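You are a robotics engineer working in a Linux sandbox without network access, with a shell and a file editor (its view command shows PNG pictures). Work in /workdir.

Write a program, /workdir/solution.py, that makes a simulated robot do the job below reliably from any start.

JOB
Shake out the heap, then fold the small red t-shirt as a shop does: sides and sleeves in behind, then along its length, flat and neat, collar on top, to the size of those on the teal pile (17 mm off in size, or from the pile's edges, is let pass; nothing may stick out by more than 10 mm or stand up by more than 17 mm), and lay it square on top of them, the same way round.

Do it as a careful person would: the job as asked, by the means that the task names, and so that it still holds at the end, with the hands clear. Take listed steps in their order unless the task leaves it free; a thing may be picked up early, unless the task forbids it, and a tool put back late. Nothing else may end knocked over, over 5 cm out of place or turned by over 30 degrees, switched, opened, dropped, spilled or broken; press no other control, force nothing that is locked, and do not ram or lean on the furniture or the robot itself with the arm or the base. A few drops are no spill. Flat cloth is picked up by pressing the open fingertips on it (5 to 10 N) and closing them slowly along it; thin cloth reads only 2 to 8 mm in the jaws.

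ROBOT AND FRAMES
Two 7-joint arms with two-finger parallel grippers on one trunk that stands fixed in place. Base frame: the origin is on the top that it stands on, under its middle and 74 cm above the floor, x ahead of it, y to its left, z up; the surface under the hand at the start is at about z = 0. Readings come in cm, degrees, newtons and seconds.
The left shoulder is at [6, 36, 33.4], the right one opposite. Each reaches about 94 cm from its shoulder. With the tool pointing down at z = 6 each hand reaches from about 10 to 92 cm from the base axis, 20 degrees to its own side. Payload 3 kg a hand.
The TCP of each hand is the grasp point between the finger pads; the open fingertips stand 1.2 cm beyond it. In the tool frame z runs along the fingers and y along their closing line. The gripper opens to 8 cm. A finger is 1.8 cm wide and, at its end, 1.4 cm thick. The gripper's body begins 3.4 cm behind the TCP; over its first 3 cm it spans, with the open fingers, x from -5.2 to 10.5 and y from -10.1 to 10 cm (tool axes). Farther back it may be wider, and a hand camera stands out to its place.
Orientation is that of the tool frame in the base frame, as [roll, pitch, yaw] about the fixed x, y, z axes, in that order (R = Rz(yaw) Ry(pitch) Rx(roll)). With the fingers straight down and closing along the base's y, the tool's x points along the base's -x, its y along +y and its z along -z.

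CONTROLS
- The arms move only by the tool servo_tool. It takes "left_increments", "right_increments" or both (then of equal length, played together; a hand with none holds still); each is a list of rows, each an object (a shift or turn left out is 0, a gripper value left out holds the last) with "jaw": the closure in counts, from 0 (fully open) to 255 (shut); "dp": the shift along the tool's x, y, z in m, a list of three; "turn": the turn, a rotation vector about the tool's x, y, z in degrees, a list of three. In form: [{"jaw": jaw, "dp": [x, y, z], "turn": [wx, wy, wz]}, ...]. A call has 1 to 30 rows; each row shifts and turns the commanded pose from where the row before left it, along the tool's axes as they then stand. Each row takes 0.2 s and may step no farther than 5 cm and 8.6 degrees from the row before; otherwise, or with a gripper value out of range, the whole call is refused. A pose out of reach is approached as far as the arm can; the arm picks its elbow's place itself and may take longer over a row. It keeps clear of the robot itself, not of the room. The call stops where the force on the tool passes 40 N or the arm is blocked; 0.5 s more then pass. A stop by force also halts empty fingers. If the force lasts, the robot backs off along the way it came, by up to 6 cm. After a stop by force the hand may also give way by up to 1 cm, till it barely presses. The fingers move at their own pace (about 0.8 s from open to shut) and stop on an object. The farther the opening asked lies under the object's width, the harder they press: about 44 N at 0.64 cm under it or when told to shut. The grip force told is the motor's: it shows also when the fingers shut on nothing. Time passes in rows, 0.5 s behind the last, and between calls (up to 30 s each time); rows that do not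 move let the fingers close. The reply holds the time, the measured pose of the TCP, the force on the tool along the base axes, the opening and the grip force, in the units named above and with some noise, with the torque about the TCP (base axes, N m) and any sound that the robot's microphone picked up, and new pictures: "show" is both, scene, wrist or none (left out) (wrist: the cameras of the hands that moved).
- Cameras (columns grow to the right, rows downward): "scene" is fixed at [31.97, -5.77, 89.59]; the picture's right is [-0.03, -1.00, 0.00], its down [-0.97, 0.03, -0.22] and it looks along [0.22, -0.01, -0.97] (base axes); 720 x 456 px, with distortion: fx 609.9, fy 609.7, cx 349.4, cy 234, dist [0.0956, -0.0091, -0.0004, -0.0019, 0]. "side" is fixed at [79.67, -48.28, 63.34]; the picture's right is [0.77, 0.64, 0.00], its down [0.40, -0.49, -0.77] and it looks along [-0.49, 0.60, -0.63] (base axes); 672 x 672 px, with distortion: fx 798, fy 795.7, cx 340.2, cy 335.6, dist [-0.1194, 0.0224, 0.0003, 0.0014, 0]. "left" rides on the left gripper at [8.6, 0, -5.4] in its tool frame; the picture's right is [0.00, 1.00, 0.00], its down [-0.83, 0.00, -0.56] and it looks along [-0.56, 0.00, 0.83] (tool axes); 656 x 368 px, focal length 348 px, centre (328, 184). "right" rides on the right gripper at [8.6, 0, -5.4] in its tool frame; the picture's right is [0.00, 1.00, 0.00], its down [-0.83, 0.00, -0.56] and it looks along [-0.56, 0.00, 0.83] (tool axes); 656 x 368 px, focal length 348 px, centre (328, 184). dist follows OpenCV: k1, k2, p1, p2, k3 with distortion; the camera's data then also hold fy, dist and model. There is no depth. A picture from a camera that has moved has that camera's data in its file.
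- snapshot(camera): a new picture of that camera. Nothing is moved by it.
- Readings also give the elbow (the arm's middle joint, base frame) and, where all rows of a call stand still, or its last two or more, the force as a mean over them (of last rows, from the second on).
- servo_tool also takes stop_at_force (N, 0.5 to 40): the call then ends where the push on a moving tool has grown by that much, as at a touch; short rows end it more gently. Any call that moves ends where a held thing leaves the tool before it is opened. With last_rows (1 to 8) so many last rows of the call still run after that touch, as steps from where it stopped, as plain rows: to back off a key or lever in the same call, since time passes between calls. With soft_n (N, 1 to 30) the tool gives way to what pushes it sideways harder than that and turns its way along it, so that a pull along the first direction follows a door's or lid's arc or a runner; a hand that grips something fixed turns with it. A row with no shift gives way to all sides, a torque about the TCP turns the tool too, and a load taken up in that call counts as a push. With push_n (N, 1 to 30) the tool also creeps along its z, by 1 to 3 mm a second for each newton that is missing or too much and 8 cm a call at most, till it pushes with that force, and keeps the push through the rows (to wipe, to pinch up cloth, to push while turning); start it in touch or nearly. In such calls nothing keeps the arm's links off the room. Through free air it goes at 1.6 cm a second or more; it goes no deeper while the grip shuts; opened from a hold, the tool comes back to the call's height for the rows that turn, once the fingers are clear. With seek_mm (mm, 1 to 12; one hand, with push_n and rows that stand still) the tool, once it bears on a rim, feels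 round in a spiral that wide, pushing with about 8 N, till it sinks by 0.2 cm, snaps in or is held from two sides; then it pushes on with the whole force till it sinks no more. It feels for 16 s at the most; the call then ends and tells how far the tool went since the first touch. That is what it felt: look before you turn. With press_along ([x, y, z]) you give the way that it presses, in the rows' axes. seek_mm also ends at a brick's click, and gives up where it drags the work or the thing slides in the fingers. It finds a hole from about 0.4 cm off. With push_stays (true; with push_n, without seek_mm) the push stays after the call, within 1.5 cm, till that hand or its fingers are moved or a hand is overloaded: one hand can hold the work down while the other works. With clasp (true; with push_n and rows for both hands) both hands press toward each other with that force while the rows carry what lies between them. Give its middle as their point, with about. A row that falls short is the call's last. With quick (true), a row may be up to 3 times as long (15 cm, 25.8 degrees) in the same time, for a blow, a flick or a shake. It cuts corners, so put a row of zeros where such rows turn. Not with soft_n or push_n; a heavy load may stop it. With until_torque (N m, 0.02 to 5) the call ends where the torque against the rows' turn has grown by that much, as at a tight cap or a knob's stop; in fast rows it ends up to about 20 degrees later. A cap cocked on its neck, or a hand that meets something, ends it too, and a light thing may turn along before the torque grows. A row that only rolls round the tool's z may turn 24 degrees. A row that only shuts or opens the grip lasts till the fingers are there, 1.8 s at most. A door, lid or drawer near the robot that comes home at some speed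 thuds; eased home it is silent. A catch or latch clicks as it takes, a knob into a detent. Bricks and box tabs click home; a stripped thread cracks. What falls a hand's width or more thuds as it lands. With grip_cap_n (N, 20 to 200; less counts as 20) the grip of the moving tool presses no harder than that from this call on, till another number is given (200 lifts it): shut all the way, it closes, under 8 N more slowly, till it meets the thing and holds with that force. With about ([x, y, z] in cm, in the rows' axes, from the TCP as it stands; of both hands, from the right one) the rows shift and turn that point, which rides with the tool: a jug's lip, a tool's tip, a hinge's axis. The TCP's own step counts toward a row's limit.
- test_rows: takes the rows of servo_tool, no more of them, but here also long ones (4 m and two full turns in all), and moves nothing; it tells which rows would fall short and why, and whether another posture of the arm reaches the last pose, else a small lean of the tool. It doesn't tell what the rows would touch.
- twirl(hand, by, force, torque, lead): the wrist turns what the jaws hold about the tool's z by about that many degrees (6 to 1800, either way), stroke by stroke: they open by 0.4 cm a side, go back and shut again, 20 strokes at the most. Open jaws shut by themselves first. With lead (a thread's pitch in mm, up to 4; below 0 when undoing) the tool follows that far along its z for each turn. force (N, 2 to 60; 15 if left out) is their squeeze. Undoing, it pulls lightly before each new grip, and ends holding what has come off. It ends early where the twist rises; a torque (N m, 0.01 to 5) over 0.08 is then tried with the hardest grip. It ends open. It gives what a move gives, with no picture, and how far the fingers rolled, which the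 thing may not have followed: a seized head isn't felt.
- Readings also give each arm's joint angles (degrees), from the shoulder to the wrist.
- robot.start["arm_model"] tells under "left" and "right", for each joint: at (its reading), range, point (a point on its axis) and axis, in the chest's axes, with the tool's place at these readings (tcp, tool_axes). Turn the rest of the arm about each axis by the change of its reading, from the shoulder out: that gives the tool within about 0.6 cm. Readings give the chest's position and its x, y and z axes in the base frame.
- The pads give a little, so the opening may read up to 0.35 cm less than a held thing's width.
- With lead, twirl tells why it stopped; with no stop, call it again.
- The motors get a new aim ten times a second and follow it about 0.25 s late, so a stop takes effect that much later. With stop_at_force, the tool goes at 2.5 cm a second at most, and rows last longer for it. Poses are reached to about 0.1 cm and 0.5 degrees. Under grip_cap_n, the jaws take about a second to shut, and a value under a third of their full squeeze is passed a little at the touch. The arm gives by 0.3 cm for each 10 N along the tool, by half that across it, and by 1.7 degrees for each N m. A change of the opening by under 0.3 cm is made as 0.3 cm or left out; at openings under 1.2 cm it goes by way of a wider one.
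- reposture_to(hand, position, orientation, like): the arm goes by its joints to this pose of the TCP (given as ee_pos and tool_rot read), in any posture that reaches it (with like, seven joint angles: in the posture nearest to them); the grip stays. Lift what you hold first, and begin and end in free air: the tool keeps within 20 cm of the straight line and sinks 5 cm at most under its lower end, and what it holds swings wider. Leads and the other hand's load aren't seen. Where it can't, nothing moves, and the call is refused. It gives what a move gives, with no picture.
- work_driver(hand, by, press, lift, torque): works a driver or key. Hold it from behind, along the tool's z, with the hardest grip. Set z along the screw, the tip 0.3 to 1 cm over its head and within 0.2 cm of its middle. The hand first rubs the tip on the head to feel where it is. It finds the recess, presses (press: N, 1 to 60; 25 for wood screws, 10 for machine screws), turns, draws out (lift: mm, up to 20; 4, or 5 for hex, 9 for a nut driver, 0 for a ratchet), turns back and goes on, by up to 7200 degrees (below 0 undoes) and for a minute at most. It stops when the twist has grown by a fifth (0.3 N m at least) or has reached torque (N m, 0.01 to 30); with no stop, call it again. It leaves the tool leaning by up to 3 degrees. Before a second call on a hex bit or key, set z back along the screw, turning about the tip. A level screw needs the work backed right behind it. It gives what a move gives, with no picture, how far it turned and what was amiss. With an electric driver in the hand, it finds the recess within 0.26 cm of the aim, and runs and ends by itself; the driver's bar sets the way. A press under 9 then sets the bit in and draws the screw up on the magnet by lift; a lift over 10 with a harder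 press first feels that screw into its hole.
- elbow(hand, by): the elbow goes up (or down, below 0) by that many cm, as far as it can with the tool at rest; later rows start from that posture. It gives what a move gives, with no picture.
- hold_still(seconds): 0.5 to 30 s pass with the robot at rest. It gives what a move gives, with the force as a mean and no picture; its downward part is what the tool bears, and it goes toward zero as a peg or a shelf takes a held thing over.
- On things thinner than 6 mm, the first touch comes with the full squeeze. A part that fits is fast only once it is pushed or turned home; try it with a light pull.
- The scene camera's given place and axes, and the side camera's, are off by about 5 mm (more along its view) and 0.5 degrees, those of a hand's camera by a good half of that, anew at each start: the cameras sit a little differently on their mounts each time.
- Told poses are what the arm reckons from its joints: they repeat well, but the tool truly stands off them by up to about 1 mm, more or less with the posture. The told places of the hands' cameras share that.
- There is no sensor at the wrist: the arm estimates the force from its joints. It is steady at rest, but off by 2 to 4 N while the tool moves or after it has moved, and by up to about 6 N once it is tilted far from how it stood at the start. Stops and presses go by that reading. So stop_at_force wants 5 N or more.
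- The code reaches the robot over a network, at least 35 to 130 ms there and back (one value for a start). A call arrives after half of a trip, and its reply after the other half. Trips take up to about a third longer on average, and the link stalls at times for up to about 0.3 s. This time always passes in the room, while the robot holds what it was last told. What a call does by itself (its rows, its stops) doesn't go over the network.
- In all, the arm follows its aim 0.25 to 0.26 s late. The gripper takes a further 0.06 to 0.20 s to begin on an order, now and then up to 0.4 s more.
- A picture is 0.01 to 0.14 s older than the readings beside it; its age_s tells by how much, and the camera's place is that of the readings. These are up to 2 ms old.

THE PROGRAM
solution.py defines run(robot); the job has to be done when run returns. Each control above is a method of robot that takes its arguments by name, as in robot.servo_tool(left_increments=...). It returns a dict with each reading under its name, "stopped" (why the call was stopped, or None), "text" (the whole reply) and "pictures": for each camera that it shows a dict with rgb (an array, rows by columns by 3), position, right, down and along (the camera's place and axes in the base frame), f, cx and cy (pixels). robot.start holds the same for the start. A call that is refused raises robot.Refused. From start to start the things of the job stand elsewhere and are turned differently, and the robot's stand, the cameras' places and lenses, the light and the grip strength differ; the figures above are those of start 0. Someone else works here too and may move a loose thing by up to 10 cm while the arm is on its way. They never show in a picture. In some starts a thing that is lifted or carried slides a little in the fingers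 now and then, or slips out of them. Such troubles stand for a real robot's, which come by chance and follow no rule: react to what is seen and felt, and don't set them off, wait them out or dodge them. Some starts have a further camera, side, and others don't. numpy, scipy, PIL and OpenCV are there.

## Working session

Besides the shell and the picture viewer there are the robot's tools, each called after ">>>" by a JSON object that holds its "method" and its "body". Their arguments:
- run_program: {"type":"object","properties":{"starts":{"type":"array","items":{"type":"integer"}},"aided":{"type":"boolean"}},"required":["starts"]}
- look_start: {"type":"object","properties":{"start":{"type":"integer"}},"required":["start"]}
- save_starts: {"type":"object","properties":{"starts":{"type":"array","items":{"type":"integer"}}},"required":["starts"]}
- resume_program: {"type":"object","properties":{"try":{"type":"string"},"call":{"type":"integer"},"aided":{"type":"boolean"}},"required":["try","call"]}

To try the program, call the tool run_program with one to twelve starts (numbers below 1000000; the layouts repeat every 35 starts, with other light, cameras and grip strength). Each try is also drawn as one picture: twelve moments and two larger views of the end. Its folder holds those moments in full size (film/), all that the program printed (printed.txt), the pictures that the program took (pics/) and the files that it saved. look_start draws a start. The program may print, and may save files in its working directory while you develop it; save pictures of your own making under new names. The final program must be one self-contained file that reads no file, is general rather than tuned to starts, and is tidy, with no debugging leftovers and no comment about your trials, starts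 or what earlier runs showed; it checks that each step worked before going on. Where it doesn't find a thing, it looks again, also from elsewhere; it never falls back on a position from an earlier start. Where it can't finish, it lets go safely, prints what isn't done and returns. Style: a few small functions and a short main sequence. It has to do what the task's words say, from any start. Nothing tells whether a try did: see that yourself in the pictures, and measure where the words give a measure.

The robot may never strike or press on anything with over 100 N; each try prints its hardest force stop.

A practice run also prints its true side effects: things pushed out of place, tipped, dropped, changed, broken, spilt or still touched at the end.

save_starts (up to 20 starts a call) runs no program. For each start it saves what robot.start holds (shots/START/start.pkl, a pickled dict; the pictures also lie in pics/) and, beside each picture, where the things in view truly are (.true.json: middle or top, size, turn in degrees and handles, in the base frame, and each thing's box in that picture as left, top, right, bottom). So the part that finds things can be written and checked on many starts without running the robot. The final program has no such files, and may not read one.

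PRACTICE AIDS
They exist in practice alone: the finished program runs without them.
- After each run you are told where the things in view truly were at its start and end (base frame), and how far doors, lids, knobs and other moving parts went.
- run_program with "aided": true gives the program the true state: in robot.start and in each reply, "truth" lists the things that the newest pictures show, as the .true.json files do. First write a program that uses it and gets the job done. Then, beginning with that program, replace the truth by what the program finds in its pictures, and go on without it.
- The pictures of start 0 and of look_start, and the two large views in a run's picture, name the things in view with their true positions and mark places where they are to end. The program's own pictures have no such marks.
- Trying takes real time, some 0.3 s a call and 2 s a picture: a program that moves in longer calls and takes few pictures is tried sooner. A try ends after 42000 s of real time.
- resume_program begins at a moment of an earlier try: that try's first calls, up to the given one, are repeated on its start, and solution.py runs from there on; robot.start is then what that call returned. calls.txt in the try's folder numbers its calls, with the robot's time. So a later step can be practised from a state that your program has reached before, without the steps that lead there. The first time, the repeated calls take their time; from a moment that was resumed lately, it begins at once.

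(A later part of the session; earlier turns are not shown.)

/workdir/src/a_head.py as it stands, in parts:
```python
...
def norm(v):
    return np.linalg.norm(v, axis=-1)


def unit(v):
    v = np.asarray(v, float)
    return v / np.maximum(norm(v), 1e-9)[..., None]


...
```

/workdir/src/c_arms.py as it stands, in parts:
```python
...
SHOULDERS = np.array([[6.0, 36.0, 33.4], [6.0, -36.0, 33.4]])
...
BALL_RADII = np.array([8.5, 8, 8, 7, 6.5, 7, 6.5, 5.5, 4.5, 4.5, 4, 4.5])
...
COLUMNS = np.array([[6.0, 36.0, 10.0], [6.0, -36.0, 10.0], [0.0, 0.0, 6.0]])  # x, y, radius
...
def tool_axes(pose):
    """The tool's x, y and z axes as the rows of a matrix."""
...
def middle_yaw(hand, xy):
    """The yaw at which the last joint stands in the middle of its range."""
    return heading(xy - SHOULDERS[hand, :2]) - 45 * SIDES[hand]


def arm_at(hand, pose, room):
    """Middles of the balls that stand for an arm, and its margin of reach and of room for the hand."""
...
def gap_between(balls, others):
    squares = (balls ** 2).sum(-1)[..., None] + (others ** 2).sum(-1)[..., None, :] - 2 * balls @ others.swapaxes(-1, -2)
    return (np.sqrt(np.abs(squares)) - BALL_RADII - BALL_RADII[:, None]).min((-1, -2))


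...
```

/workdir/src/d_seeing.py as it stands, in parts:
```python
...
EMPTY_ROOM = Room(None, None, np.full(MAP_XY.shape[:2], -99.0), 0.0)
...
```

```bash
cd /workdir; python -c "
import pickle,numpy as np, collections,re
np.set_printoptions(precision=1,suppress=True,linewidth=200)
d=pickle.load(open('runs/011_start1/reach.pkl','rb'))
for h,p,t in d[:30]: print(h,p[-1,h],t[:400].replace('\n',' | '))
"; python -c "
import pickle
d=pickle.load(open('/workdir/shots/0/start.pkl','rb')) if __import__('os').path.exists('/workdir/shots/0/start.pkl') else None
print(d and d['arm_model'])"; ls shots | head -40
```

```text
0 [  14.6  -22.2   15.  -108.     0.    20. ] left hand would fall short: row 8 (row 8: the arm would meet the other arm; short by 2.3 cm and 1.0 degrees; no clear posture reaches the last pose from here; it does with the tool turned by [-14.0, 4.0, 2.0] degrees about the base axes)
0 [  31.5   22.3   30.  -150.8   36.4   26.5] every row is in reach
0 [  13.2  -12.6   30.  -155.5    0.     0. ] every row is in reach
0 [  26.7  -44.6    0.5 -149.7    0.     0. ] left hand would fall short: row 8 (row 8: the arm is stretched; short by 3.9 cm and 3.0 degrees; no clear posture reaches the last pose from here)
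0 [   6.7   17.4   15.  -147.4    9.9   30.4] every row is in reach
0 [ 44.7 -32.5   0.5 -31.2   5.   -8.7] left hand would fall short: row 8 (row 8: the arm would meet the other arm; short by 4.2 cm and 4.0 degrees; no clear posture reaches the last pose from here; it does with the tool turned by [-13.0, 8.0, -2.0] degrees about the base axes)
0 [ 21.2  14.1  45.  -26.6   0.    0. ] every row is in reach
0 [  15.6    3.8   15.  -121.8    0.     0. ] every row is in reach
0 [   7.8  -22.3   45.  -182.    14.1  -14.1] every row is in reach
0 [  21.    16.1   45.  -122.5    0.     0. ] every row is in reach
0 [   6.8    6.    15.  -123.5  -14.1  -14.1] left hand would fall short: row 8 (row 8: joint 4 at its end (1 is at the shoulder); short by 4.3 cm and 4.0 degrees; another posture of the arm reaches the last pose)
0 [ 36.6  47.1  15.  -32.7   0.    0. ] every row is in reach
0 [  16.1    9.     0.5 -155.3    0.     0. ] every row is in reach
0 [  63.7  -12.6   45.  -161.2    0.     0. ] left hand would fall short: row 8 (row 8: the arm is stretched; short by 2.9 cm and 4.0 degrees; no clear posture reaches the last pose from here; it does with the tool turned by [-13.0, -27.0, 0.0] degrees about the base axes)
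0 [ 15.   -7.2   0.5 -65.8   5.    8.7] every row is in reach
0 [ 66.8   8.    0.5 -86.5  20.    0. ] every row is in reach
0 [   7.7  -12.9    0.5 -142.1    0.     0. ] every row is in reach
0 [ 40.4  36.5   0.5 -39.2  10.    0. ] every row is in reach
0 [   8.7   25.8   45.  -177.9  -45.     0. ] every row is in reach
0 [  44.   -20.8   15.  -153.     5.     8.7] left hand would fall short: row 8 (row 8: the arm would meet the other arm; short by 1.5 cm and 2.0 degrees; no clear posture reaches the last pose from here; it does with the tool turned by [-5.0, -14.0, -3.0] degrees about the base axes)
0 [  8.4 -16.5  45.  -34.9   0.    0. ] every row is in reach
0 [ 64.6 -15.3  30.  -19.2   0.    0. ] every row is in reach
0 [  11.1   -6.1   15.  -177.7   10.     0. ] every row is in reach
0 [  68.2   -1.2   30.  -157.8    0.    20. ] every row is in reach
0 [   8.1  -20.2    0.5 -111.2    0.     0. ] every row is in reach
0 [ 13.7  19.1  30.  -44.4 -25.9 -18.8] every row is in reach
0 [  14.2  -13.3    0.5 -180.9  -20.     0. ] every row is in reach
0 [20.6  6.3 45.   1.  32.   0. ] every row is in reach
0 [ 14.6   2.3  15.  -79.1   0.    0. ] every row is in reach
0 [  52.8  -16.    45.  -121.     0.     0. ] every row is in reach
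{'left': {'at': [15.19, -1.22, 6.1, 130.42, 0.19, 50.83, 21.22], 'range': [[-164.0, 164.0], [-99.0, 99.0], [-164.0, 164.0], [6.0, 174.0], [-164.0, 164.0], [-33.0, 179.0], [-209.0, 119.0]], 'point': [[6.0, 36.0, 0.0], [6.0, 36.0, 0.0], [5.35, 36.18, 31.6], [13.03, 33.18, 31.77], [45.63, 20.52, 13.89], [45.63, 20.52, 13.89], [53.83, 17.34, 3.19]], 'axis': [[0.0, 0.0, -1.0], [0.2621, 0.965, 0.0], [0.0206, -0.0056, -0.9998], [0.3631, 0.9317, 0.0023], [-0.7225, 0.28, 0.6321], [0.3612, 0.9325, -0.0002], [0.0006, 0.0, 1.0]], 'slides': [False, False, False, False, False, False, False], 'tcp': [53.82, 17.34, -6.81], 'tool_axes': [[-1.0, -0.0008, 0.0006], [-0.0008, 1.0, 0.0], [-0.0006, 0.0, -1.0]]}, 'right': {'at': [1.56, -26.7, 9.18, 148.31, 4.88, 58.28, 7.23], 'range': [[-164.0, 164.0], [-99.0, 99.0], [-164.0, 164.0], [6.0, 174.0], [-164.0, 164.0], [-33.0, 179.0], [-209.0, 119.0]], 'point': [[6.0, -36.0, 0.0], [6.0, -36.0, 0.0], [-8.19, -36.39, 28.23], [-0.96, -34.87, 31.89], [35.63, -29.54, 18.64], [35.63, -29.54, 18.64], [44.34, -28.43, 7.93]], 'axis': [[0.0, 0.0, 1.0], [-0.0272, 0.9996, 0.0], [-0.4492, -0.0122, 0.8933], [-0.1694, 0.9829, -0.0717], [0.8431, 0.1068, -0.5271], [-0.1254, 0.9921, 0.0006], [-0.0015, 0.0004, -1.0]], 'slides': [False, False, False, False, False, False, False], 'tcp': [44.33, -28.42, -2.07], 'tool_axes': [[-1.0, 0.0006, 0.0015], [0.0006, 1.0, 0.0004], [-0.0015, 0.0004, -1.0]]}}
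0
1
10
11
12
13
14
15
16
17
18
19
2
20
21
22
23
24
25
26
27
28
29
3
30
31
32
33
34
4
5
6
7
8
9
```

```bash
cd /workdir; cat > dev/t11.py <<'EOF'
import pickle,re,collections,glob
for f in sorted(glob.glob('src/[a-d]_*.py')): exec(open(f).read())
np.set_printoptions(precision=1,suppress=True,linewidth=200)
good=[];bad=[]
for s in (1,12,29):
    for h,p,t in pickle.load(open(f'runs/011_start{s}/reach.pkl','rb')):
        if 'every row' in t: good+= [(h,x) for x in p[3:]]; continue
        m=re.search(r'\(row (\d+): ([^;]*); short by ([\d.]+) cm and ([\d.]+) deg',t)
        if not m: print(t); continue
        r=int(m.group(1))-1
        good+=[(h,x) for x in p[3:r]]
        bad.append((h,p[r],m.group(2),float(m.group(3)),float(m.group(4)),'another posture' in t))
print(len(good),len(bad)); print(collections.Counter(b[2] for b in bad))
def parts(hand,st):
    pose=st[hand]
    shoulder, axes = SHOULDERS[hand], tool_axes(pose)
    balls,m=arm_at(hand,pose,EMPTY_ROOM); ob,_=arm_at(1-hand,st[1-hand],EMPTY_ROOM)
    wrist,elbow=balls[5],balls[2]; along=axes[2]
    bend=np.degrees(np.arccos(unit(wrist-elbow)@along))
    col=norm(balls[:,None,:2]-COLUMNS[:,:2])-COLUMNS[:,2]-BALL_RADII[:,None]
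    return dict(span=norm(wrist-shoulder),twist=pose[3]-middle_yaw(hand,pose[:2]),bend=bend,own=col[5:,hand].min(),other=col[5:,1-hand].min(),mast=col[5:,2].min(),mastarm=col[2:5,2].min(),gap=gap_between(balls,ob),m=m)
if __name__=='__main__':
  for reason in sorted(set(b[2] for b in bad)):
    print('==',reason)
    for h,st,why,cm,deg,alt in bad:
        if why==reason: print(h,st[h],cm,deg,int(alt),' '.join(f'{k}={v:.1f}' for k,v in parts(h,st).items()))
EOF
python dev/t11.py
```

```text
3015 168
Counter({'the arm would meet the other arm': 81, "the arm would meet the robot's body": 46, 'the arm is stretched': 21, 'joint 4 at its end (1 is at the shoulder)': 10, 'joint 2, 4 at its end (1 is at the shoulder)': 8, 'joint 2, 7 at its end (1 is at the shoulder)': 1, 'joint 4, 7 at its end (1 is at the shoulder)': 1})
== joint 2, 4 at its end (1 is at the shoulder)
1 [ 22.3 -17.8  11.6  52.6   0.    0. ] 2.8 4.0 1 span=15.7 twist=-40.5 bend=36.1 own=-1.3 other=37.0 mast=12.1 mastarm=19.3 gap=40.9 m=-5.3
1 [ 22.1 -17.7  11.6 168.5   0.    0. ] 3.2 9.0 1 span=15.6 twist=74.8 bend=36.1 own=-1.4 other=36.3 mast=15.6 mastarm=19.3 gap=40.4 m=-5.4
0 [ 24.5  20.5  15.2 -96.9  -0.  -10. ] 4.0 3.0 0 span=13.4 twist=-11.9 bend=44.7 own=-3.8 other=45.4 mast=18.7 mastarm=22.4 gap=45.5 m=-7.6
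0 [ 19.   20.6  30.  -46.1  20.    0. ] 4.7 10.0 1 span=17.8 twist=48.8 bend=92.2 own=-9.4 other=38.3 mast=10.0 mastarm=27.6 gap=39.9 m=-7.4
1 [ 20.8 -16.2  11.6 144.    0.    0. ] 2.9 5.0 1 span=15.9 twist=45.9 bend=35.8 own=-1.1 other=36.3 mast=13.9 mastarm=18.5 gap=39.5 m=-5.1
0 [  20.2   16.7   11.6 -111.3    0.     0. ] 4.6 3.0 1 span=15.2 twist=-12.6 bend=36.5 own=-1.8 other=38.1 mast=13.4 mastarm=18.9 gap=39.8 m=-5.8
0 [ 27.4  32.2  30.  -96.5   7.  -21.4] 1.2 2.0 0 span=19.5 twist=-41.4 bend=89.5 own=-6.5 other=58.1 mast=28.7 mastarm=20.7 gap=53.7 m=-4.5
1 [ 20.3  -7.7  20.6 102.4   8.7  26.7] 5.6 6.0 1 span=14.1 twist=-5.9 bend=20.6 own=-3.1 other=33.8 mast=7.6 mastarm=20.0 gap=35.7 m=-6.9
== joint 2, 7 at its end (1 is at the shoulder)
0 [  10.     9.2    0.5 -246.1    0.     0. ] 0.8 4.0 1 span=21.3 twist=-119.5 bend=2.7 own=1.3 other=25.4 mast=-2.4 mastarm=7.4 gap=32.6 m=-0.4
== joint 4 at its end (1 is at the shoulder)
0 [   6.8    6.    15.  -123.5  -14.1  -14.1] 4.3 4.0 1 span=17.1 twist=10.1 bend=30.3 own=0.0 other=26.8 mast=0.6 mastarm=14.9 gap=30.9 m=-3.9
1 [ 24.6 -18.9  11.6  48.2   0.    0. ] 1.0 1.0 1 span=16.5 twist=-39.3 bend=35.4 own=-0.5 other=38.4 mast=14.6 mastarm=19.8 gap=41.1 m=-4.5
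0 [  22.5   17.9    7.9 -158.9    0.     0. ] 3.5 8.0 1 span=16.1 twist=-66.3 bend=22.5 own=-1.4 other=37.3 mast=16.3 mastarm=18.4 gap=41.4 m=-4.9
1 [ 23.5 -16.2  11.6 132.4   3.1   5.4] 3.6 5.0 1 span=15.4 twist=38.9 bend=26.3 own=-1.7 other=39.0 mast=16.3 mastarm=19.2 gap=39.7 m=-5.6
1 [ 20.9 -16.8   7.9  62.7   0.    0. ] 4.7 4.0 1 span=15.9 twist=-34.5 bend=22.4 own=-1.5 other=36.5 mast=10.5 mastarm=17.7 gap=40.4 m=-5.1
0 [  24.9   18.2   11.6 -111.3   -0.   -12.5] 4.8 4.0 1 span=14.4 twist=-22.9 bend=25.5 own=-2.6 other=44.1 mast=18.7 mastarm=20.6 gap=43.4 m=-6.6
1 [ 26.5  -9.1  18.8 141.3  10.4  32.1] 3.3 9.0 1 span=15.5 twist=43.6 bend=10.5 own=-1.5 other=36.4 mast=14.7 mastarm=18.6 gap=33.9 m=-5.5
1 [ 23.7 -17.8  11.6 179.4   0.    0. ] 0.7 2.0 1 span=16.6 twist=88.6 bend=35.3 own=-0.4 other=36.5 mast=16.1 mastarm=19.2 gap=40.2 m=-4.4
1 [ 24.8 -16.5   7.9 171.6   0.   15. ] 3.6 10.0 1 span=15.9 twist=80.6 bend=12.1 own=-2.0 other=38.1 mast=17.6 mastarm=18.9 gap=41.3 m=-5.1
1 [ 21.6 -17.9   7.9 104.3   0.    0. ] 4.8 2.0 1 span=15.5 twist=10.2 bend=22.4 own=-1.9 other=39.6 mast=14.5 mastarm=18.3 gap=41.7 m=-5.5
== joint 4, 7 at its end (1 is at the shoulder)
1 [ 25.5 -44.2  15.  127.6   0.   20. ] 2.0 3.0 0 span=17.1 twist=105.3 bend=62.8 own=-0.5 other=65.9 mast=36.8 mastarm=14.4 gap=49.0 m=-3.9
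== the arm is stretched
0 [  26.7  -44.6    0.5 -149.7    0.     0. ] 3.9 3.0 0 span=75.2 twist=-29.2 bend=81.6 own=57.4 other=1.5 mast=30.6 mastarm=0.8 gap=8.1 m=-4.2
0 [  63.7  -12.6   45.  -161.2    0.     0. ] 2.9 4.0 0 span=74.6 twist=-76.1 bend=116.7 own=49.6 other=41.7 mast=44.4 mastarm=19.1 gap=10.2 m=-3.6
0 [ 62.6 -20.4   0.5 -58.9   5.    8.7] 1.2 1.0 0 span=73.0 twist=31.1 bend=84.6 own=55.2 other=35.6 mast=44.6 mastarm=16.5 gap=7.4 m=-2.0
0 [74.7  3.3 45.  13.1  0.   0. ] 3.4 8.0 0 span=75.2 twist=83.6 bend=116.5 own=50.3 other=57.5 mast=54.1 mastarm=26.0 gap=26.9 m=-4.2
0 [ 66.1   1.5  45.  -80.6  -5.    8.7] 0.8 0.0 0 span=72.7 twist=-5.8 bend=127.0 own=47.0 other=49.7 mast=47.5 mastarm=23.0 gap=21.0 m=-1.7
0 [ 63.3 -22.6  30.  -66.1   0.    0. ] 4.0 1.0 0 span=75.5 twist=24.6 bend=104.2 own=56.2 other=37.8 mast=46.5 mastarm=17.2 gap=-2.8 m=-4.5
0 [ 69.9 -14.1   0.5  16.7   0.    0. ] 1.5 3.0 0 span=73.2 twist=99.8 bend=81.4 own=55.4 other=46.2 mast=50.6 mastarm=21.3 gap=16.4 m=-2.2
1 [ 70.9   3.8  45.  195.7  14.1 -14.1] 1.3 3.0 0 span=73.2 twist=119.2 bend=111.4 own=49.0 other=44.2 mast=45.5 mastarm=20.5 gap=16.1 m=-2.2
1 [ 61.9 -29.3  45.   74.2 -45.    0. ] 1.0 2.0 0 span=73.4 twist=22.4 bend=161.6 own=43.5 other=71.3 mast=58.7 mastarm=34.6 gap=48.8 m=-2.4
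0 [ 69.6 -19.    0.5 -86.    5.   -8.7] 1.2 0.0 0 span=73.0 twist=-0.2 bend=70.5 own=54.8 other=43.5 mast=48.7 mastarm=20.2 gap=14.4 m=-2.0
0 [  70.7   -0.5   15.  -104.8  -14.1   14.1] 1.4 1.0 0 span=73.4 twist=-30.4 bend=113.3 own=56.2 other=54.6 mast=55.8 mastarm=25.0 gap=20.5 m=-2.4
0 [ 72.1  -2.7   0.5 -61.3   0.   20. ] 0.9 1.0 0 span=72.8 twist=14.0 bend=93.3 own=55.1 other=49.8 mast=52.4 mastarm=23.0 gap=19.7 m=-1.8
1 [67.1 17.3  0.5 45.   0.   0. ] 1.3 1.0 0 span=73.1 twist=-41.1 bend=81.3 own=55.3 other=42.7 mast=48.5 mastarm=19.7 gap=13.0 m=-2.1
1 [ 55.7  26.9   0.5  61.7 -10.    0. ] 3.0 1.0 0 span=74.6 twist=-35.0 bend=88.6 own=56.8 other=31.8 mast=44.4 mastarm=15.2 gap=5.5 m=-3.6
1 [ 30.2  43.5   0.5 140.5   0.    0. ] 3.7 3.0 0 span=75.1 twist=22.4 bend=81.6 own=57.3 other=4.6 mast=31.6 mastarm=2.2 gap=10.3 m=-4.1
1 [ 74.2  11.9  15.  144.4   0.    0. ] 2.9 3.0 0 span=74.6 twist=64.3 bend=92.7 own=57.5 other=50.6 mast=54.3 mastarm=23.0 gap=15.1 m=-3.6
0 [ 64.4 -25.1  15.  -26.8   0.    0. ] 4.5 5.0 0 span=75.8 twist=64.5 bend=92.6 own=58.7 other=38.1 mast=48.3 mastarm=17.1 gap=0.6 m=-4.8
0 [ 72.  -11.2   0.5 -65.6   0.    0. ] 1.4 1.0 0 span=73.2 twist=15.0 bend=81.4 own=55.3 other=49.0 mast=52.1 mastarm=22.6 gap=19.0 m=-2.2
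0 [ 65.6  36.4  45.   57.6 -32.    0. ] 0.6 2.0 0 span=72.6 twist=102.2 bend=150.7 own=45.1 other=75.6 mast=62.8 mastarm=36.1 gap=52.6 m=-1.6
1 [58.4 28.9  0.5 57.8  0.   0. ] 4.1 2.0 0 span=75.4 twist=-38.3 bend=81.6 own=57.6 other=31.9 mast=44.3 mastarm=14.4 gap=5.0 m=-4.4
1 [69.9  5.9 45.   7.2  0.   0. ] 3.8 7.0 0 span=75.5 twist=-71.1 bend=116.4 own=50.6 other=49.4 mast=49.5 mastarm=22.4 gap=16.8 m=-4.5
== the arm would meet the other arm
0 [  14.6  -22.2   15.  -108.     0.    20. ] 2.3 1.0 0 span=58.2 twist=18.7 bend=82.6 own=41.0 other=-5.9 mast=12.4 mastarm=-2.4 gap=-4.1 m=-3.9
0 [ 44.7 -32.5   0.5 -31.2   5.   -8.7] 4.2 4.0 0 span=67.4 twist=74.3 bend=50.4 own=49.2 other=18.6 mast=31.2 mastarm=9.2 gap=3.9 m=3.6
0 [  44.   -20.8   15.  -153.     5.     8.7] 1.5 2.0 0 span=61.4 twist=-51.8 bend=70.4 own=44.3 other=20.2 mast=28.1 mastarm=9.8 gap=-4.9 m=9.6
0 [ 19.4 -29.5  30.  -17.6  10.    0. ] 3.4 4.0 0 span=60.1 twist=105.9 bend=76.0 own=40.4 other=-4.9 mast=12.2 mastarm=-1.6 gap=-2.7 m=-2.9
0 [ 35.2 -31.9   4.2 -45.7   0.    0. ] 7.9 6.0 0 span=65.6 twist=66.1 bend=61.5 own=48.2 other=10.4 mast=26.7 mastarm=5.7 gap=2.9 m=5.4
0 [   6.   -22.1   30.  -162.5    0.     0. ] 5.8 8.0 0 span=52.7 twist=-27.5 bend=72.3 own=32.3 other=-6.1 mast=1.6 mastarm=-6.2 gap=-4.4 m=-4.1
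0 [   8.1  -18.4   30.  -118.8    0.     0. ] 1.6 1.0 0 span=49.3 twist=14.0 bend=70.6 own=28.7 other=1.2 mast=-0.6 mastarm=-5.0 gap=3.7 m=1.4
0 [   5.2  -18.     0.5 -129.3   14.1   14.1] 7.3 5.0 0 span=52.1 twist=6.6 bend=56.9 own=34.2 other=-2.4 mast=2.0 mastarm=-10.0 gap=6.0 m=-0.4
0 [  32.5  -18.3   20.6 -136.3    0.     0. ] 1.9 2.0 0 span=52.5 twist=-27.4 bend=61.5 own=34.7 other=15.4 mast=17.5 mastarm=8.2 gap=3.8 m=17.4
0 [  48.3  -25.4   15.  -211.8   -5.    -8.7] 2.6 6.0 0 span=64.3 twist=-111.4 bend=64.6 own=47.3 other=25.9 mast=34.2 mastarm=12.6 gap=-2.8 m=6.7
0 [ 25.  -19.5  30.  -45.1   0.    0. ] 0.3 0.0 0 span=53.2 twist=71.0 bend=72.6 own=32.8 other=4.7 mast=11.8 mastarm=5.6 gap=1.4 m=6.7
0 [  48.4  -33.4    0.5 -145.9   -5.    -8.7] 5.0 5.0 1 span=71.8 twist=-42.4 bend=72.3 own=53.8 other=24.0 mast=37.6 mastarm=11.5 gap=3.1 m=-0.8
0 [ 24.2 -29.   30.  -53.4  -0.  -17.5] 2.0 2.0 0 span=54.8 twist=66.0 bend=53.1 own=35.7 other=0.1 mast=12.8 mastarm=3.8 gap=-0.6 m=2.1
1 [ 43.   34.    0.5 139.9  -5.    8.7] 6.1 5.0 0 span=69.5 twist=32.8 bend=61.5 own=51.4 other=19.2 mast=33.3 mastarm=9.5 gap=3.3 m=1.5
1 [ 33.2  17.3  20.6 182.3   0.    0. ] 0.6 1.0 1 span=51.9 twist=74.3 bend=61.1 own=34.1 other=15.3 mast=17.7 mastarm=8.7 gap=4.4 m=16.1
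1 [ 60.8  20.2  30.  178.   45.    0. ] 5.5 12.0 0 span=61.4 twist=87.3 bend=50.2 own=43.6 other=25.9 mast=31.5 mastarm=12.6 gap=-4.4 m=9.6
1 [36.4 22.8 18.8 88.2  0.   0. ] 7.0 0.0 1 span=57.9 twist=-19.5 bend=64.4 own=40.4 other=13.1 mast=22.7 mastarm=9.0 gap=-1.5 m=13.1
1 [ 24.2  16.1  43.1 187.5   0.    0. ] 2.0 4.0 0 span=56.1 twist=71.8 bend=89.6 own=29.4 other=7.8 mast=9.7 mastarm=5.2 gap=1.9 m=9.8
1 [  7.   15.9  15.   14.4  14.1 -14.1] 5.1 7.0 0 span=49.1 twist=-119.5 bend=69.6 own=31.9 other=-1.8 mast=-0.0 mastarm=-8.0 gap=0.4 m=0.2
1 [ 28.8  32.   15.  122.9  32.    0. ] 1.1 1.0 0 span=60.2 twist=6.5 bend=59.5 own=43.2 other=-4.6 mast=15.7 mastarm=0.0 gap=-2.4 m=-2.6
1 [ 32.4  28.3  30.  124.1   7.4  22.8] 3.2 3.0 1 span=54.2 twist=11.5 bend=43.3 own=35.6 other=10.2 mast=16.2 mastarm=6.6 gap=-2.9 m=12.2
1 [ 16.6  18.5  30.  198.9  31.9  23.1] 1.0 2.0 0 span=39.8 twist=74.9 bend=41.6 own=21.2 other=1.1 mast=-5.3 mastarm=-2.1 gap=2.7 m=-3.3
1 [ 12.7  23.9  15.  165.7   0.    0. ] 1.2 2.0 0 span=51.6 twist=37.1 bend=54.5 own=34.4 other=-4.1 mast=6.1 mastarm=-2.1 gap=-0.9 m=-2.1
0 [ 22.2 -26.5  30.  -26.9   4.4  -7.6] 1.9 2.0 0 span=55.4 twist=93.6 bend=63.9 own=35.7 other=-0.6 mast=10.9 mastarm=2.3 gap=-0.1 m=1.4
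0 [   7.5  -21.2   30.  -243.2  -25.9  -18.8] 4.7 14.0 0 span=45.0 twist=-109.7 bend=53.8 own=25.9 other=-0.6 mast=2.4 mastarm=0.4 gap=1.1 m=1.4
0 [ 21.9 -21.6  30.  -31.    0.    0. ] 1.3 2.0 0 span=54.2 twist=88.6 bend=73.2 own=34.0 other=1.2 mast=10.5 mastarm=3.7 gap=0.6 m=3.2
0 [ 41.3 -10.6  45.  -21.6   0.    0. ] 2.1 4.0 0 span=59.9 twist=76.2 bend=93.6 own=32.6 other=24.1 mast=23.1 mastarm=13.5 gap=3.6 m=11.1
0 [  45.5  -29.7   16.9 -120.6   22.7  -16.5] 1.0 1.0 0 span=59.4 twist=-16.6 bend=34.4 own=42.4 other=17.0 mast=25.2 mastarm=8.8 gap=-2.9 m=11.6
0 [ 26.2 -25.5  30.  -93.9   3.8  -6.5] 4.6 1.0 0 span=55.9 twist=23.0 bend=65.6 own=36.2 other=3.6 mast=13.6 mastarm=4.0 gap=-1.7 m=5.6
0 [   9.4  -16.    30.  -179.8  -13.9   42.8] 3.4 7.0 0 span=63.5 twist=-48.6 bend=125.4 own=38.7 other=-6.7 mast=10.1 mastarm=-2.0 gap=-1.7 m=-4.7
0 [ 25.5 -19.6  30.  -63.7   0.    0. ] 1.3 1.0 0 span=53.5 twist=52.0 bend=72.7 own=33.2 other=5.2 mast=12.3 mastarm=5.6 gap=1.1 m=7.2
0 [ 34.4 -19.3  18.8 -24.8   0.    0. ] 2.0 3.0 1 span=53.9 twist=83.0 bend=60.7 own=36.4 other=13.7 mast=19.5 mastarm=8.9 gap=2.3 m=14.4
0 [ 27.6 -13.3  43.1 -50.2 -31.9  23.1] 5.4 8.0 0 span=66.9 twist=61.2 bend=133.7 own=38.3 other=12.0 mast=20.2 mastarm=11.2 gap=-0.8 m=4.1
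0 [ 12.4 -23.4  15.  -17.9   0.    0. ] 2.2 3.0 0 span=51.1 twist=111.0 bend=54.1 own=34.0 other=-6.3 mast=5.6 mastarm=-2.0 gap=-0.7 m=-4.3
0 [ 25.8 -20.3  30.  -44.3   0.    0. ] 2.1 2.0 0 span=54.1 twist=71.3 bend=73.1 own=33.9 other=4.9 mast=12.8 mastarm=5.5 gap=0.5 m=6.9
0 [  43.1  -22.6   45.  -143.2   -9.9  -30.4] 5.2 7.0 0 span=60.8 twist=-40.5 bend=71.9 own=37.2 other=26.4 mast=28.4 mastarm=15.2 gap=-3.7 m=10.2
0 [ 26.6 -19.3  18.8 -72.4 -10.6  10.6] 5.7 3.0 1 span=56.4 twist=42.2 bend=78.3 own=38.7 other=6.6 mast=18.5 mastarm=6.5 gap=2.3 m=8.6
1 [ 15.8  17.9  16.9 126.6  28.    0. ] 0.6 1.0 0 span=45.3 twist=1.9 bend=54.7 own=28.2 other=1.6 mast=-1.8 mastarm=-6.2 gap=3.1 m=0.2
1 [40.8 29.   4.2 45.   0.   0. ] 5.4 4.0 0 span=65.4 twist=-61.9 bend=61.1 own=48.0 other=16.2 mast=29.4 mastarm=8.3 gap=1.0 m=5.6
1 [20.4 27.  30.  86.4  0.   0. ] 6.7 0.0 0 span=58.8 twist=-35.7 bend=76.6 own=38.8 other=-2.4 mast=13.0 mastarm=1.2 gap=-2.3 m=-0.4
1 [ 39.4  14.   43.1 187.2   0.    0. ] 5.5 14.0 0 span=60.3 twist=86.0 bend=91.8 own=34.3 other=21.9 mast=22.2 mastarm=12.0 gap=-0.1 m=10.7
1 [ 9.3 21.8 15.  98.9  0.   0. ] 2.7 0.0 0 span=49.3 twist=-32.8 bend=52.6 own=32.1 other=-2.0 mast=2.8 mastarm=-3.4 gap=-0.3 m=0.0
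1 [ 23.    9.9  30.  107.3  -8.7 -26.6] 2.8 2.0 0 span=55.3 twist=-7.4 bend=103.6 own=33.6 other=9.4 mast=11.7 mastarm=5.6 gap=1.9 m=11.4
1 [ 41.4  16.5  43.1 177.   22.7  16.5] 6.0 14.0 0 span=52.4 twist=76.0 bend=55.0 own=28.9 other=20.7 mast=16.6 mastarm=11.6 gap=-0.2 m=15.8
1 [ 40.3  30.3  18.8 131.7  -7.4  22.8] 1.4 1.0 0 span=60.2 twist=24.1 bend=49.7 own=43.2 other=18.7 mast=27.5 mastarm=10.1 gap=-2.7 m=10.8
1 [ 38.3   9.6  20.6  42.    6.2 -19. ] 0.6 1.0 0 span=53.0 twist=-57.6 bend=77.0 own=35.1 other=19.2 mast=19.9 mastarm=9.9 gap=4.0 m=17.6
0 [  44.3  -29.1    0.5 -217.4    0.     0. ] 5.1 11.0 0 span=67.7 twist=-112.9 bend=62.5 own=49.8 other=19.8 mast=32.3 mastarm=9.7 gap=3.1 m=3.3
0 [  22.3  -18.9   43.1 -132.8    0.     0. ] 4.8 4.0 0 span=57.9 twist=-14.3 bend=90.4 own=31.5 other=7.1 mast=9.4 mastarm=3.9 gap=0.1 m=9.1
0 [ 49.7 -27.4   4.2 -33.1   0.    0. ] 7.7 8.0 0 span=68.6 twist=67.3 bend=67.7 own=51.2 other=24.8 mast=36.0 mastarm=12.0 gap=-0.6 m=2.4
0 [ 30.8 -10.   30.  -67.9 -36.4  26.5] 3.2 5.0 0 span=62.5 twist=38.7 bend=122.2 own=37.4 other=17.1 mast=24.1 mastarm=12.3 gap=0.1 m=8.5
0 [ 10.8 -21.   30.  -38.3   0.    0. ] 6.1 6.0 0 span=51.8 twist=91.9 bend=71.8 own=31.4 other=-4.1 mast=2.8 mastarm=-3.3 gap=-2.5 m=-2.1
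0 [ 35.7 -12.9  45.   11.8   0.    0. ] 4.8 12.0 0 span=58.9 twist=115.5 bend=93.1 own=31.4 other=17.5 mast=18.6 mastarm=11.3 gap=1.3 m=7.9
0 [  13.6  -29.3   15.  -221.4  -36.4   26.5] 4.9 11.0 0 span=69.8 twist=-93.0 bend=114.1 own=51.4 other=-6.1 mast=25.1 mastarm=2.0 gap=4.9 m=-4.1
0 [  18.4  -39.6   15.  -237.9  -14.1  -14.1] 4.2 9.0 0 span=63.9 twist=-112.3 bend=56.8 own=46.9 other=-3.9 mast=20.4 mastarm=1.2 gap=2.6 m=-1.9
0 [  7.4 -18.    0.5 -61.5   0.   20. ] 3.7 2.0 0 span=54.0 twist=72.0 bend=63.2 own=36.2 other=-5.9 mast=5.2 mastarm=-6.2 gap=3.9 m=-3.9
0 [  39.6  -25.     4.2 -112.7   -4.4    7.6] 4.2 2.0 1 span=64.6 twist=-6.6 bend=69.5 own=47.3 other=16.7 mast=29.3 mastarm=8.7 gap=1.4 m=6.4
0 [ 10.5 -22.1  15.  -62.9   0.    0. ] 2.2 1.0 0 span=49.6 twist=67.7 bend=52.9 own=32.5 other=-3.3 mast=3.6 mastarm=-2.6 gap=-0.3 m=-1.3
0 [  35.   -12.4   30.  -105.1  -36.4   26.5] 3.3 4.0 0 span=66.9 twist=-0.9 bend=128.4 own=43.3 other=21.3 mast=27.7 mastarm=12.6 gap=-3.2 m=4.1
0 [  10.   -13.1   45.  -142.4  -36.4   26.5] 3.2 4.0 0 span=61.5 twist=-12.0 bend=127.1 own=34.6 other=4.7 mast=7.1 mastarm=5.2 gap=-0.1 m=6.7
0 [   5.2  -17.5   15.  -191.3    0.     0. ] 2.8 5.0 0 span=44.8 twist=-55.4 bend=49.3 own=27.7 other=-1.7 mast=-2.8 mastarm=-7.0 gap=3.6 m=-0.8
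0 [  30.7  -22.    30.  -195.    15.     0. ] 1.7 4.0 0 span=55.0 twist=-83.1 bend=68.0 own=35.3 other=7.2 mast=13.2 mastarm=4.5 gap=-0.6 m=9.2
0 [ 18.3 -20.   15.  -13.6  25.9  18.8] 5.7 9.0 0 span=54.6 twist=109.0 bend=77.3 own=37.5 other=-6.9 mast=7.2 mastarm=-5.1 gap=-4.8 m=-4.9
0 [  23.2  -27.6   15.  -144.8   32.     0. ] 4.5 5.0 0 span=55.1 twist=-24.9 bend=57.4 own=38.1 other=-6.4 mast=9.2 mastarm=-3.1 gap=-4.2 m=-4.4
0 [  27.5  -17.    43.1 -171.5    4.4   -7.6] 4.8 9.0 0 span=54.3 twist=-58.7 bend=78.3 own=28.2 other=11.5 mast=10.4 mastarm=6.5 gap=0.8 m=12.4
1 [ 45.9  23.   45.  113.1 -25.9  18.8] 1.0 1.0 0 span=69.9 twist=12.2 bend=105.3 own=46.0 other=27.7 mast=37.1 mastarm=15.6 gap=-1.9 m=1.1
1 [29.9 24.5 18.8 96.1  0.   0. ] 5.8 1.0 1 span=56.7 twist=-17.4 bend=63.3 own=39.3 other=7.1 mast=18.3 mastarm=5.9 gap=2.6 m=9.1
1 [ 15.   18.3  45.  147.  -20.    0. ] 1.1 1.0 0 span=58.1 twist=21.4 bend=97.8 own=31.0 other=5.1 mast=9.3 mastarm=5.0 gap=2.0 m=7.1
1 [ 27.6  12.7  43.1 142.4   0.    0. ] 0.7 1.0 0 span=54.6 twist=31.3 bend=89.0 own=27.5 other=15.2 mast=11.4 mastarm=7.7 gap=4.5 m=13.4
1 [  9.9  14.8   4.2 196.5  12.4 -12.4] 2.2 4.0 0 span=47.4 twist=65.9 bend=52.9 own=29.9 other=-0.6 mast=-0.7 mastarm=-5.8 gap=5.2 m=1.3
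1 [ 28.2  46.6  15.  150.   20.    0. ] 7.8 7.0 0 span=75.1 twist=30.1 bend=87.7 own=58.1 other=-3.1 mast=29.7 mastarm=-1.4 gap=-1.2 m=-4.1
1 [57.9 15.7 30.  54.6 45.   0. ] 0.7 1.0 0 span=56.0 twist=-35.3 bend=46.2 own=38.2 other=25.2 mast=27.5 mastarm=13.3 gap=2.5 m=15.0
1 [57.7 24.8 15.  68.5  0.   0. ] 4.3 1.0 0 span=71.0 twist=-26.2 bend=84.3 own=53.9 other=32.3 mast=42.0 mastarm=15.1 gap=-4.5 m=-0.0
1 [12.3 20.7 30.  22.8  0.   0. ] 5.0 6.0 0 span=51.7 twist=-105.8 bend=71.7 own=31.2 other=-3.9 mast=3.5 mastarm=-2.4 gap=-2.2 m=-1.9
1 [ 15.3  27.3  15.  202.8   0.    0. ] 2.6 5.0 0 span=55.3 twist=76.2 bend=58.0 own=38.2 other=-6.8 mast=10.3 mastarm=-1.7 gap=-2.0 m=-4.8
1 [33.8 20.  43.1 72.2 -4.4  7.6] 5.6 2.0 0 span=60.4 twist=-36.4 bend=86.3 own=35.0 other=12.9 mast=19.8 mastarm=9.9 gap=1.8 m=10.6
1 [ 18.4  41.1  15.  131.7   0.    0. ] 7.4 5.0 0 span=69.3 twist=5.8 bend=78.7 own=52.3 other=-6.5 mast=23.6 mastarm=-1.7 gap=-3.6 m=-4.5
1 [48.1 35.4  0.5 96.   5.   8.7] 8.1 2.0 0 span=71.6 twist=-8.5 bend=63.9 own=53.4 other=20.5 mast=35.5 mastarm=9.9 gap=3.2 m=-0.6
1 [ 20.9  10.4  43.1  76.6 -31.9 -23.1] 0.6 1.0 0 span=61.6 twist=-40.6 bend=126.7 own=32.4 other=10.4 mast=14.5 mastarm=9.4 gap=2.3 m=7.7
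1 [35.5 16.1 43.1 68.8  0.   0. ] 2.9 2.0 0 span=60.0 twist=-36.7 bend=91.6 own=34.0 other=15.3 mast=19.3 mastarm=10.1 gap=3.7 m=11.0
1 [ 20.6  10.8  30.  193.5 -22.7 -16.5] 1.0 3.0 0 span=53.3 twist=75.8 bend=98.2 own=32.6 other=9.1 mast=15.2 mastarm=8.1 gap=4.3 m=11.1
1 [ 22.7  23.1  30.  221.6   0.    0. ] 2.9 8.0 0 span=55.8 twist=102.4 bend=74.3 own=35.6 other=0.7 mast=12.1 mastarm=3.3 gap=-1.0 m=2.7
== the arm would meet the robot's body
0 [  20.7  -33.6    4.2 -184.3    0.     0. ] 1.7 3.0 0 span=62.7 twist=-61.2 bend=56.7 own=45.3 other=-1.6 mast=18.3 mastarm=0.0 gap=3.5 m=0.4
0 [  16.5  -26.7    0.5 -220.4    0.     0. ] 7.6 16.0 0 span=55.9 twist=-94.9 bend=43.6 own=37.8 other=-6.4 mast=10.5 mastarm=-0.8 gap=5.2 m=-4.4
0 [  12.8  -22.2    0.5 -236.9    0.     0. ] 6.0 14.0 0 span=51.0 twist=-108.5 bend=37.7 own=32.8 other=-3.9 mast=4.9 mastarm=-2.8 gap=6.1 m=-1.9
1 [ 16.4  20.3   0.5 233.1   0.    0. ] 2.0 5.0 0 span=49.7 twist=108.5 bend=36.1 own=31.5 other=-1.2 mast=5.8 mastarm=-0.5 gap=8.8 m=0.8
1 [ 13.6  19.7   0.5 234.6   0.    0. ] 2.4 6.0 0 span=48.7 twist=107.4 bend=35.0 own=30.4 other=-1.4 mast=3.6 mastarm=-2.0 gap=8.1 m=0.6
1 [ 10.2  19.4   0.5 158.7   0.    0. ] 1.6 2.0 0 span=48.0 twist=28.0 bend=34.2 own=29.7 other=-1.8 mast=1.2 mastarm=-3.8 gap=7.4 m=0.2
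1 [14.2 -8.1  0.5 88.2  0.   0. ] 0.4 0.0 1 span=23.1 twist=-30.5 bend=5.3 own=3.3 other=28.3 mast=0.9 mastarm=8.4 gap=32.1 m=2.1
1 [ 19.8  28.4   0.5 206.2   0.    0. ] 3.7 7.0 0 span=58.1 twist=83.3 bend=46.6 own=40.0 other=-3.1 mast=13.7 mastarm=0.5 gap=6.5 m=-1.1
1 [ 11.8 -28.4  30.   -8.4 -32.    0. ] 1.8 6.0 0 span=22.4 twist=-106.3 bend=123.4 own=-5.7 other=44.9 mast=17.5 mastarm=24.1 gap=46.5 m=-3.7
1 [  7.  -10.2   0.5 157.1 -10.    0. ] 2.1 3.0 1 span=20.7 twist=24.4 bend=10.5 own=0.6 other=26.5 mast=1.2 mastarm=7.4 gap=33.8 m=-0.3
1 [ 27.7 -35.6   0.5 153.1   0.    0. ] 1.1 2.0 1 span=17.0 twist=106.9 bend=5.5 own=-4.1 other=55.9 mast=27.4 mastarm=28.3 gap=54.4 m=-4.0
1 [ 18.8  29.6   0.5 167.4   0.    0. ] 2.0 2.0 0 span=59.0 twist=43.4 bend=47.8 own=41.0 other=-2.2 mast=14.0 mastarm=-0.2 gap=5.4 m=-0.2
0 [  8.6 -23.5   0.5 -74.5 -10.    0. ] 3.0 1.0 0 span=52.2 twist=58.0 bend=41.0 own=34.0 other=-3.4 mast=5.3 mastarm=-3.6 gap=5.4 m=-1.4
0 [ 24.5  18.3  22.5 -90.6  22.5   0. ] 4.7 5.0 0 span=14.3 twist=-2.0 bend=59.3 own=-5.2 other=38.8 mast=11.9 mastarm=23.5 gap=40.7 m=-6.7
0 [  7.4  -8.    0.5 -68.3   0.    0. ] 0.9 0.0 0 span=36.9 twist=64.8 bend=21.9 own=18.2 other=11.6 mast=-5.8 mastarm=-3.8 gap=16.5 m=-3.8
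0 [   6.3  -17.8    0.5 -158.9    0.     0. ] 2.1 2.0 0 span=46.3 twist=-24.2 bend=32.3 own=28.0 other=-1.7 mast=-2.1 mastarm=-5.7 gap=8.2 m=-0.1
0 [  5.6   8.5   0.5 -59.1   0.    0. ] 5.0 3.0 0 span=21.7 twist=76.7 bend=3.2 own=1.7 other=27.3 mast=-5.0 mastarm=6.3 gap=31.8 m=-3.0
0 [   9.8  -20.8    4.2 -203.7   12.4  -12.4] 4.8 9.0 0 span=44.8 twist=-72.6 bend=22.6 own=26.7 other=-3.1 mast=-2.8 mastarm=-5.8 gap=8.0 m=-1.1
0 [   5.6   -9.     0.5 -251.    14.1   14.1] 4.6 13.0 0 span=43.3 twist=-115.6 bend=47.6 own=25.2 other=4.8 mast=-6.8 mastarm=-10.2 gap=12.3 m=-4.8
0 [  7.2  -8.8   0.5 -58.5   0.    0. ] 3.3 2.0 0 span=37.7 twist=75.0 bend=22.8 own=19.0 other=9.9 mast=-6.1 mastarm=-4.3 gap=15.8 m=-4.1
0 [  10.2   -8.6   15.  -104.8   13.9  -42.8] 1.9 2.0 0 span=25.5 twist=24.8 bend=26.1 own=7.6 other=17.1 mast=-6.6 mastarm=6.2 gap=23.0 m=-4.6
0 [ 12.  -17.9   0.5 -33.2   0.    0. ] 1.7 2.0 0 span=46.8 twist=95.4 bend=32.8 own=28.5 other=-1.2 mast=1.4 mastarm=-2.5 gap=8.9 m=0.8
1 [ 23.6  36.2   0.5 121.2   0.    0. ] 2.4 1.0 0 span=66.4 twist=-0.1 bend=59.8 own=48.5 other=-1.7 mast=22.0 mastarm=0.5 gap=7.4 m=0.3
1 [  8.3  -2.5   0.5  88.2  -9.9 -30.4] 5.6 4.0 0 span=38.6 twist=-43.0 bend=57.6 own=17.2 other=11.6 mast=-6.4 mastarm=-1.6 gap=18.2 m=-4.4
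1 [  9.4  -7.7   0.5 184.5   0.    0. ] 4.6 9.0 1 span=22.5 twist=56.4 bend=4.5 own=2.7 other=23.4 mast=-1.4 mastarm=6.7 gap=31.2 m=0.6
1 [ 12.4  17.7   4.2 215.    0.    0. ] 1.4 3.0 0 span=45.9 twist=86.8 bend=36.5 own=28.3 other=-0.8 mast=1.5 mastarm=-1.8 gap=7.2 m=1.2
1 [ 11.5 -13.    0.5  43.8  14.1 -14.1] 0.3 0.0 0 span=22.3 twist=-77.6 bend=25.4 own=2.9 other=27.2 mast=-2.6 mastarm=6.5 gap=31.5 m=-0.6
1 [10.5  5.5  4.2 25.6  0.   0. ] 1.2 2.0 0 span=33.7 twist=-103.3 bend=24.9 own=15.9 other=10.7 mast=-5.2 mastarm=-0.3 gap=17.7 m=-3.2
1 [ 5.8 11.6 15.  23.8  0.   0. ] 4.2 5.0 1 span=39.0 twist=-111.5 bend=45.8 own=21.8 other=4.6 mast=-6.5 mastarm=-4.4 gap=9.4 m=-4.5
0 [  6.8   2.3   0.5 -24.3   0.    0. ] 2.9 4.0 0 span=27.3 twist=109.4 bend=10.9 own=7.9 other=18.3 mast=-5.4 mastarm=2.3 gap=25.9 m=-3.4
0 [  15.6  -24.8    0.5 -175.9   -0.   -20. ] 1.3 2.0 0 span=48.4 twist=-49.8 bend=10.2 own=28.9 other=-1.5 mast=3.5 mastarm=-1.1 gap=11.3 m=0.5
0 [  11.8  -22.6    0.5 -243.8    0.     0. ] 6.7 17.0 0 span=51.3 twist=-114.5 bend=38.0 own=33.1 other=-3.8 mast=4.7 mastarm=-3.4 gap=5.5 m=-1.8
0 [  24.5   24.1   22.5 -153.    18.2   13.2] 3.4 11.0 0 span=15.3 twist=-75.1 bend=75.7 own=-5.2 other=39.9 mast=13.6 mastarm=23.7 gap=41.7 m=-5.7
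0 [ 22.1 -38.9   0.5 -34.   -5.    8.7] 4.7 4.0 0 span=72.2 twist=88.8 bend=91.7 own=54.5 other=-3.0 mast=27.3 mastarm=-0.0 gap=5.6 m=-1.2
0 [ 31.8  38.3  11.6 -27.1   0.    0. ] 1.4 3.0 1 span=17.1 twist=12.7 bend=35.0 own=0.1 other=58.3 mast=31.1 mastarm=21.5 gap=55.0 m=-3.9
0 [  5.  -21.9   0.5 -40.6   0.    0. ] 5.3 4.0 0 span=50.3 twist=95.4 bend=36.8 own=32.1 other=-3.8 mast=1.1 mastarm=-7.1 gap=5.1 m=-1.8
0 [  19.3  -37.9    4.2 -201.6   -4.4   -7.6] 5.1 8.0 0 span=64.4 twist=-76.8 bend=52.0 own=46.8 other=-1.5 mast=19.5 mastarm=-0.4 gap=3.7 m=0.5
0 [  6.2 -21.8   0.5 -96.8  -5.   -8.7] 0.9 0.0 0 span=47.5 twist=37.9 bend=23.7 own=28.8 other=0.7 mast=-0.8 mastarm=-5.2 gap=8.0 m=1.2
0 [   8.3    4.2    0.5 -220.4    0.     0. ] 2.3 6.0 0 span=25.5 twist=-89.6 bend=8.6 own=6.0 other=21.2 mast=-6.0 mastarm=4.1 gap=27.8 m=-4.0
0 [  10.4  -20.7    0.5 -163.3  -10.     0. ] 2.1 3.0 0 span=49.8 twist=-32.8 bend=38.7 own=31.5 other=-2.3 mast=4.3 mastarm=-2.2 gap=7.8 m=-0.3
1 [  6.2   0.5   0.5 240.6 -14.1 -14.1] 5.0 15.0 0 span=35.1 twist=106.0 bend=39.7 own=16.7 other=14.2 mast=-4.3 mastarm=-0.9 gap=19.5 m=-2.3
1 [ 34.7 -33.3  15.  123.2  10.    0. ] 1.3 2.0 1 span=16.5 twist=72.9 bend=31.0 own=-0.6 other=55.2 mast=28.0 mastarm=23.1 gap=52.8 m=-4.5
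1 [11.3 23.8  0.5 99.5  0.   0. ] 3.1 0.0 0 span=52.4 twist=-30.4 bend=39.3 own=34.2 other=-3.1 mast=5.3 mastarm=-3.8 gap=4.7 m=-1.1
1 [ 22.7  49.3   0.5 204.3   0.   20. ] 5.0 7.0 0 span=72.9 twist=80.4 bend=58.4 own=54.3 other=-2.4 mast=26.5 mastarm=-0.7 gap=8.3 m=-1.9
1 [22.  39.3  0.5 27.8  0.   0. ] 6.1 5.0 0 span=69.1 twist=-95.2 bend=65.9 own=51.2 other=-4.2 mast=23.7 mastarm=-0.6 gap=5.5 m=-2.2
1 [ 17.9  35.2  15.  144.   -5.    8.7] 2.0 2.0 0 span=60.6 twist=18.5 bend=55.2 own=43.6 other=-3.2 mast=16.4 mastarm=0.4 gap=-0.3 m=-1.2
```

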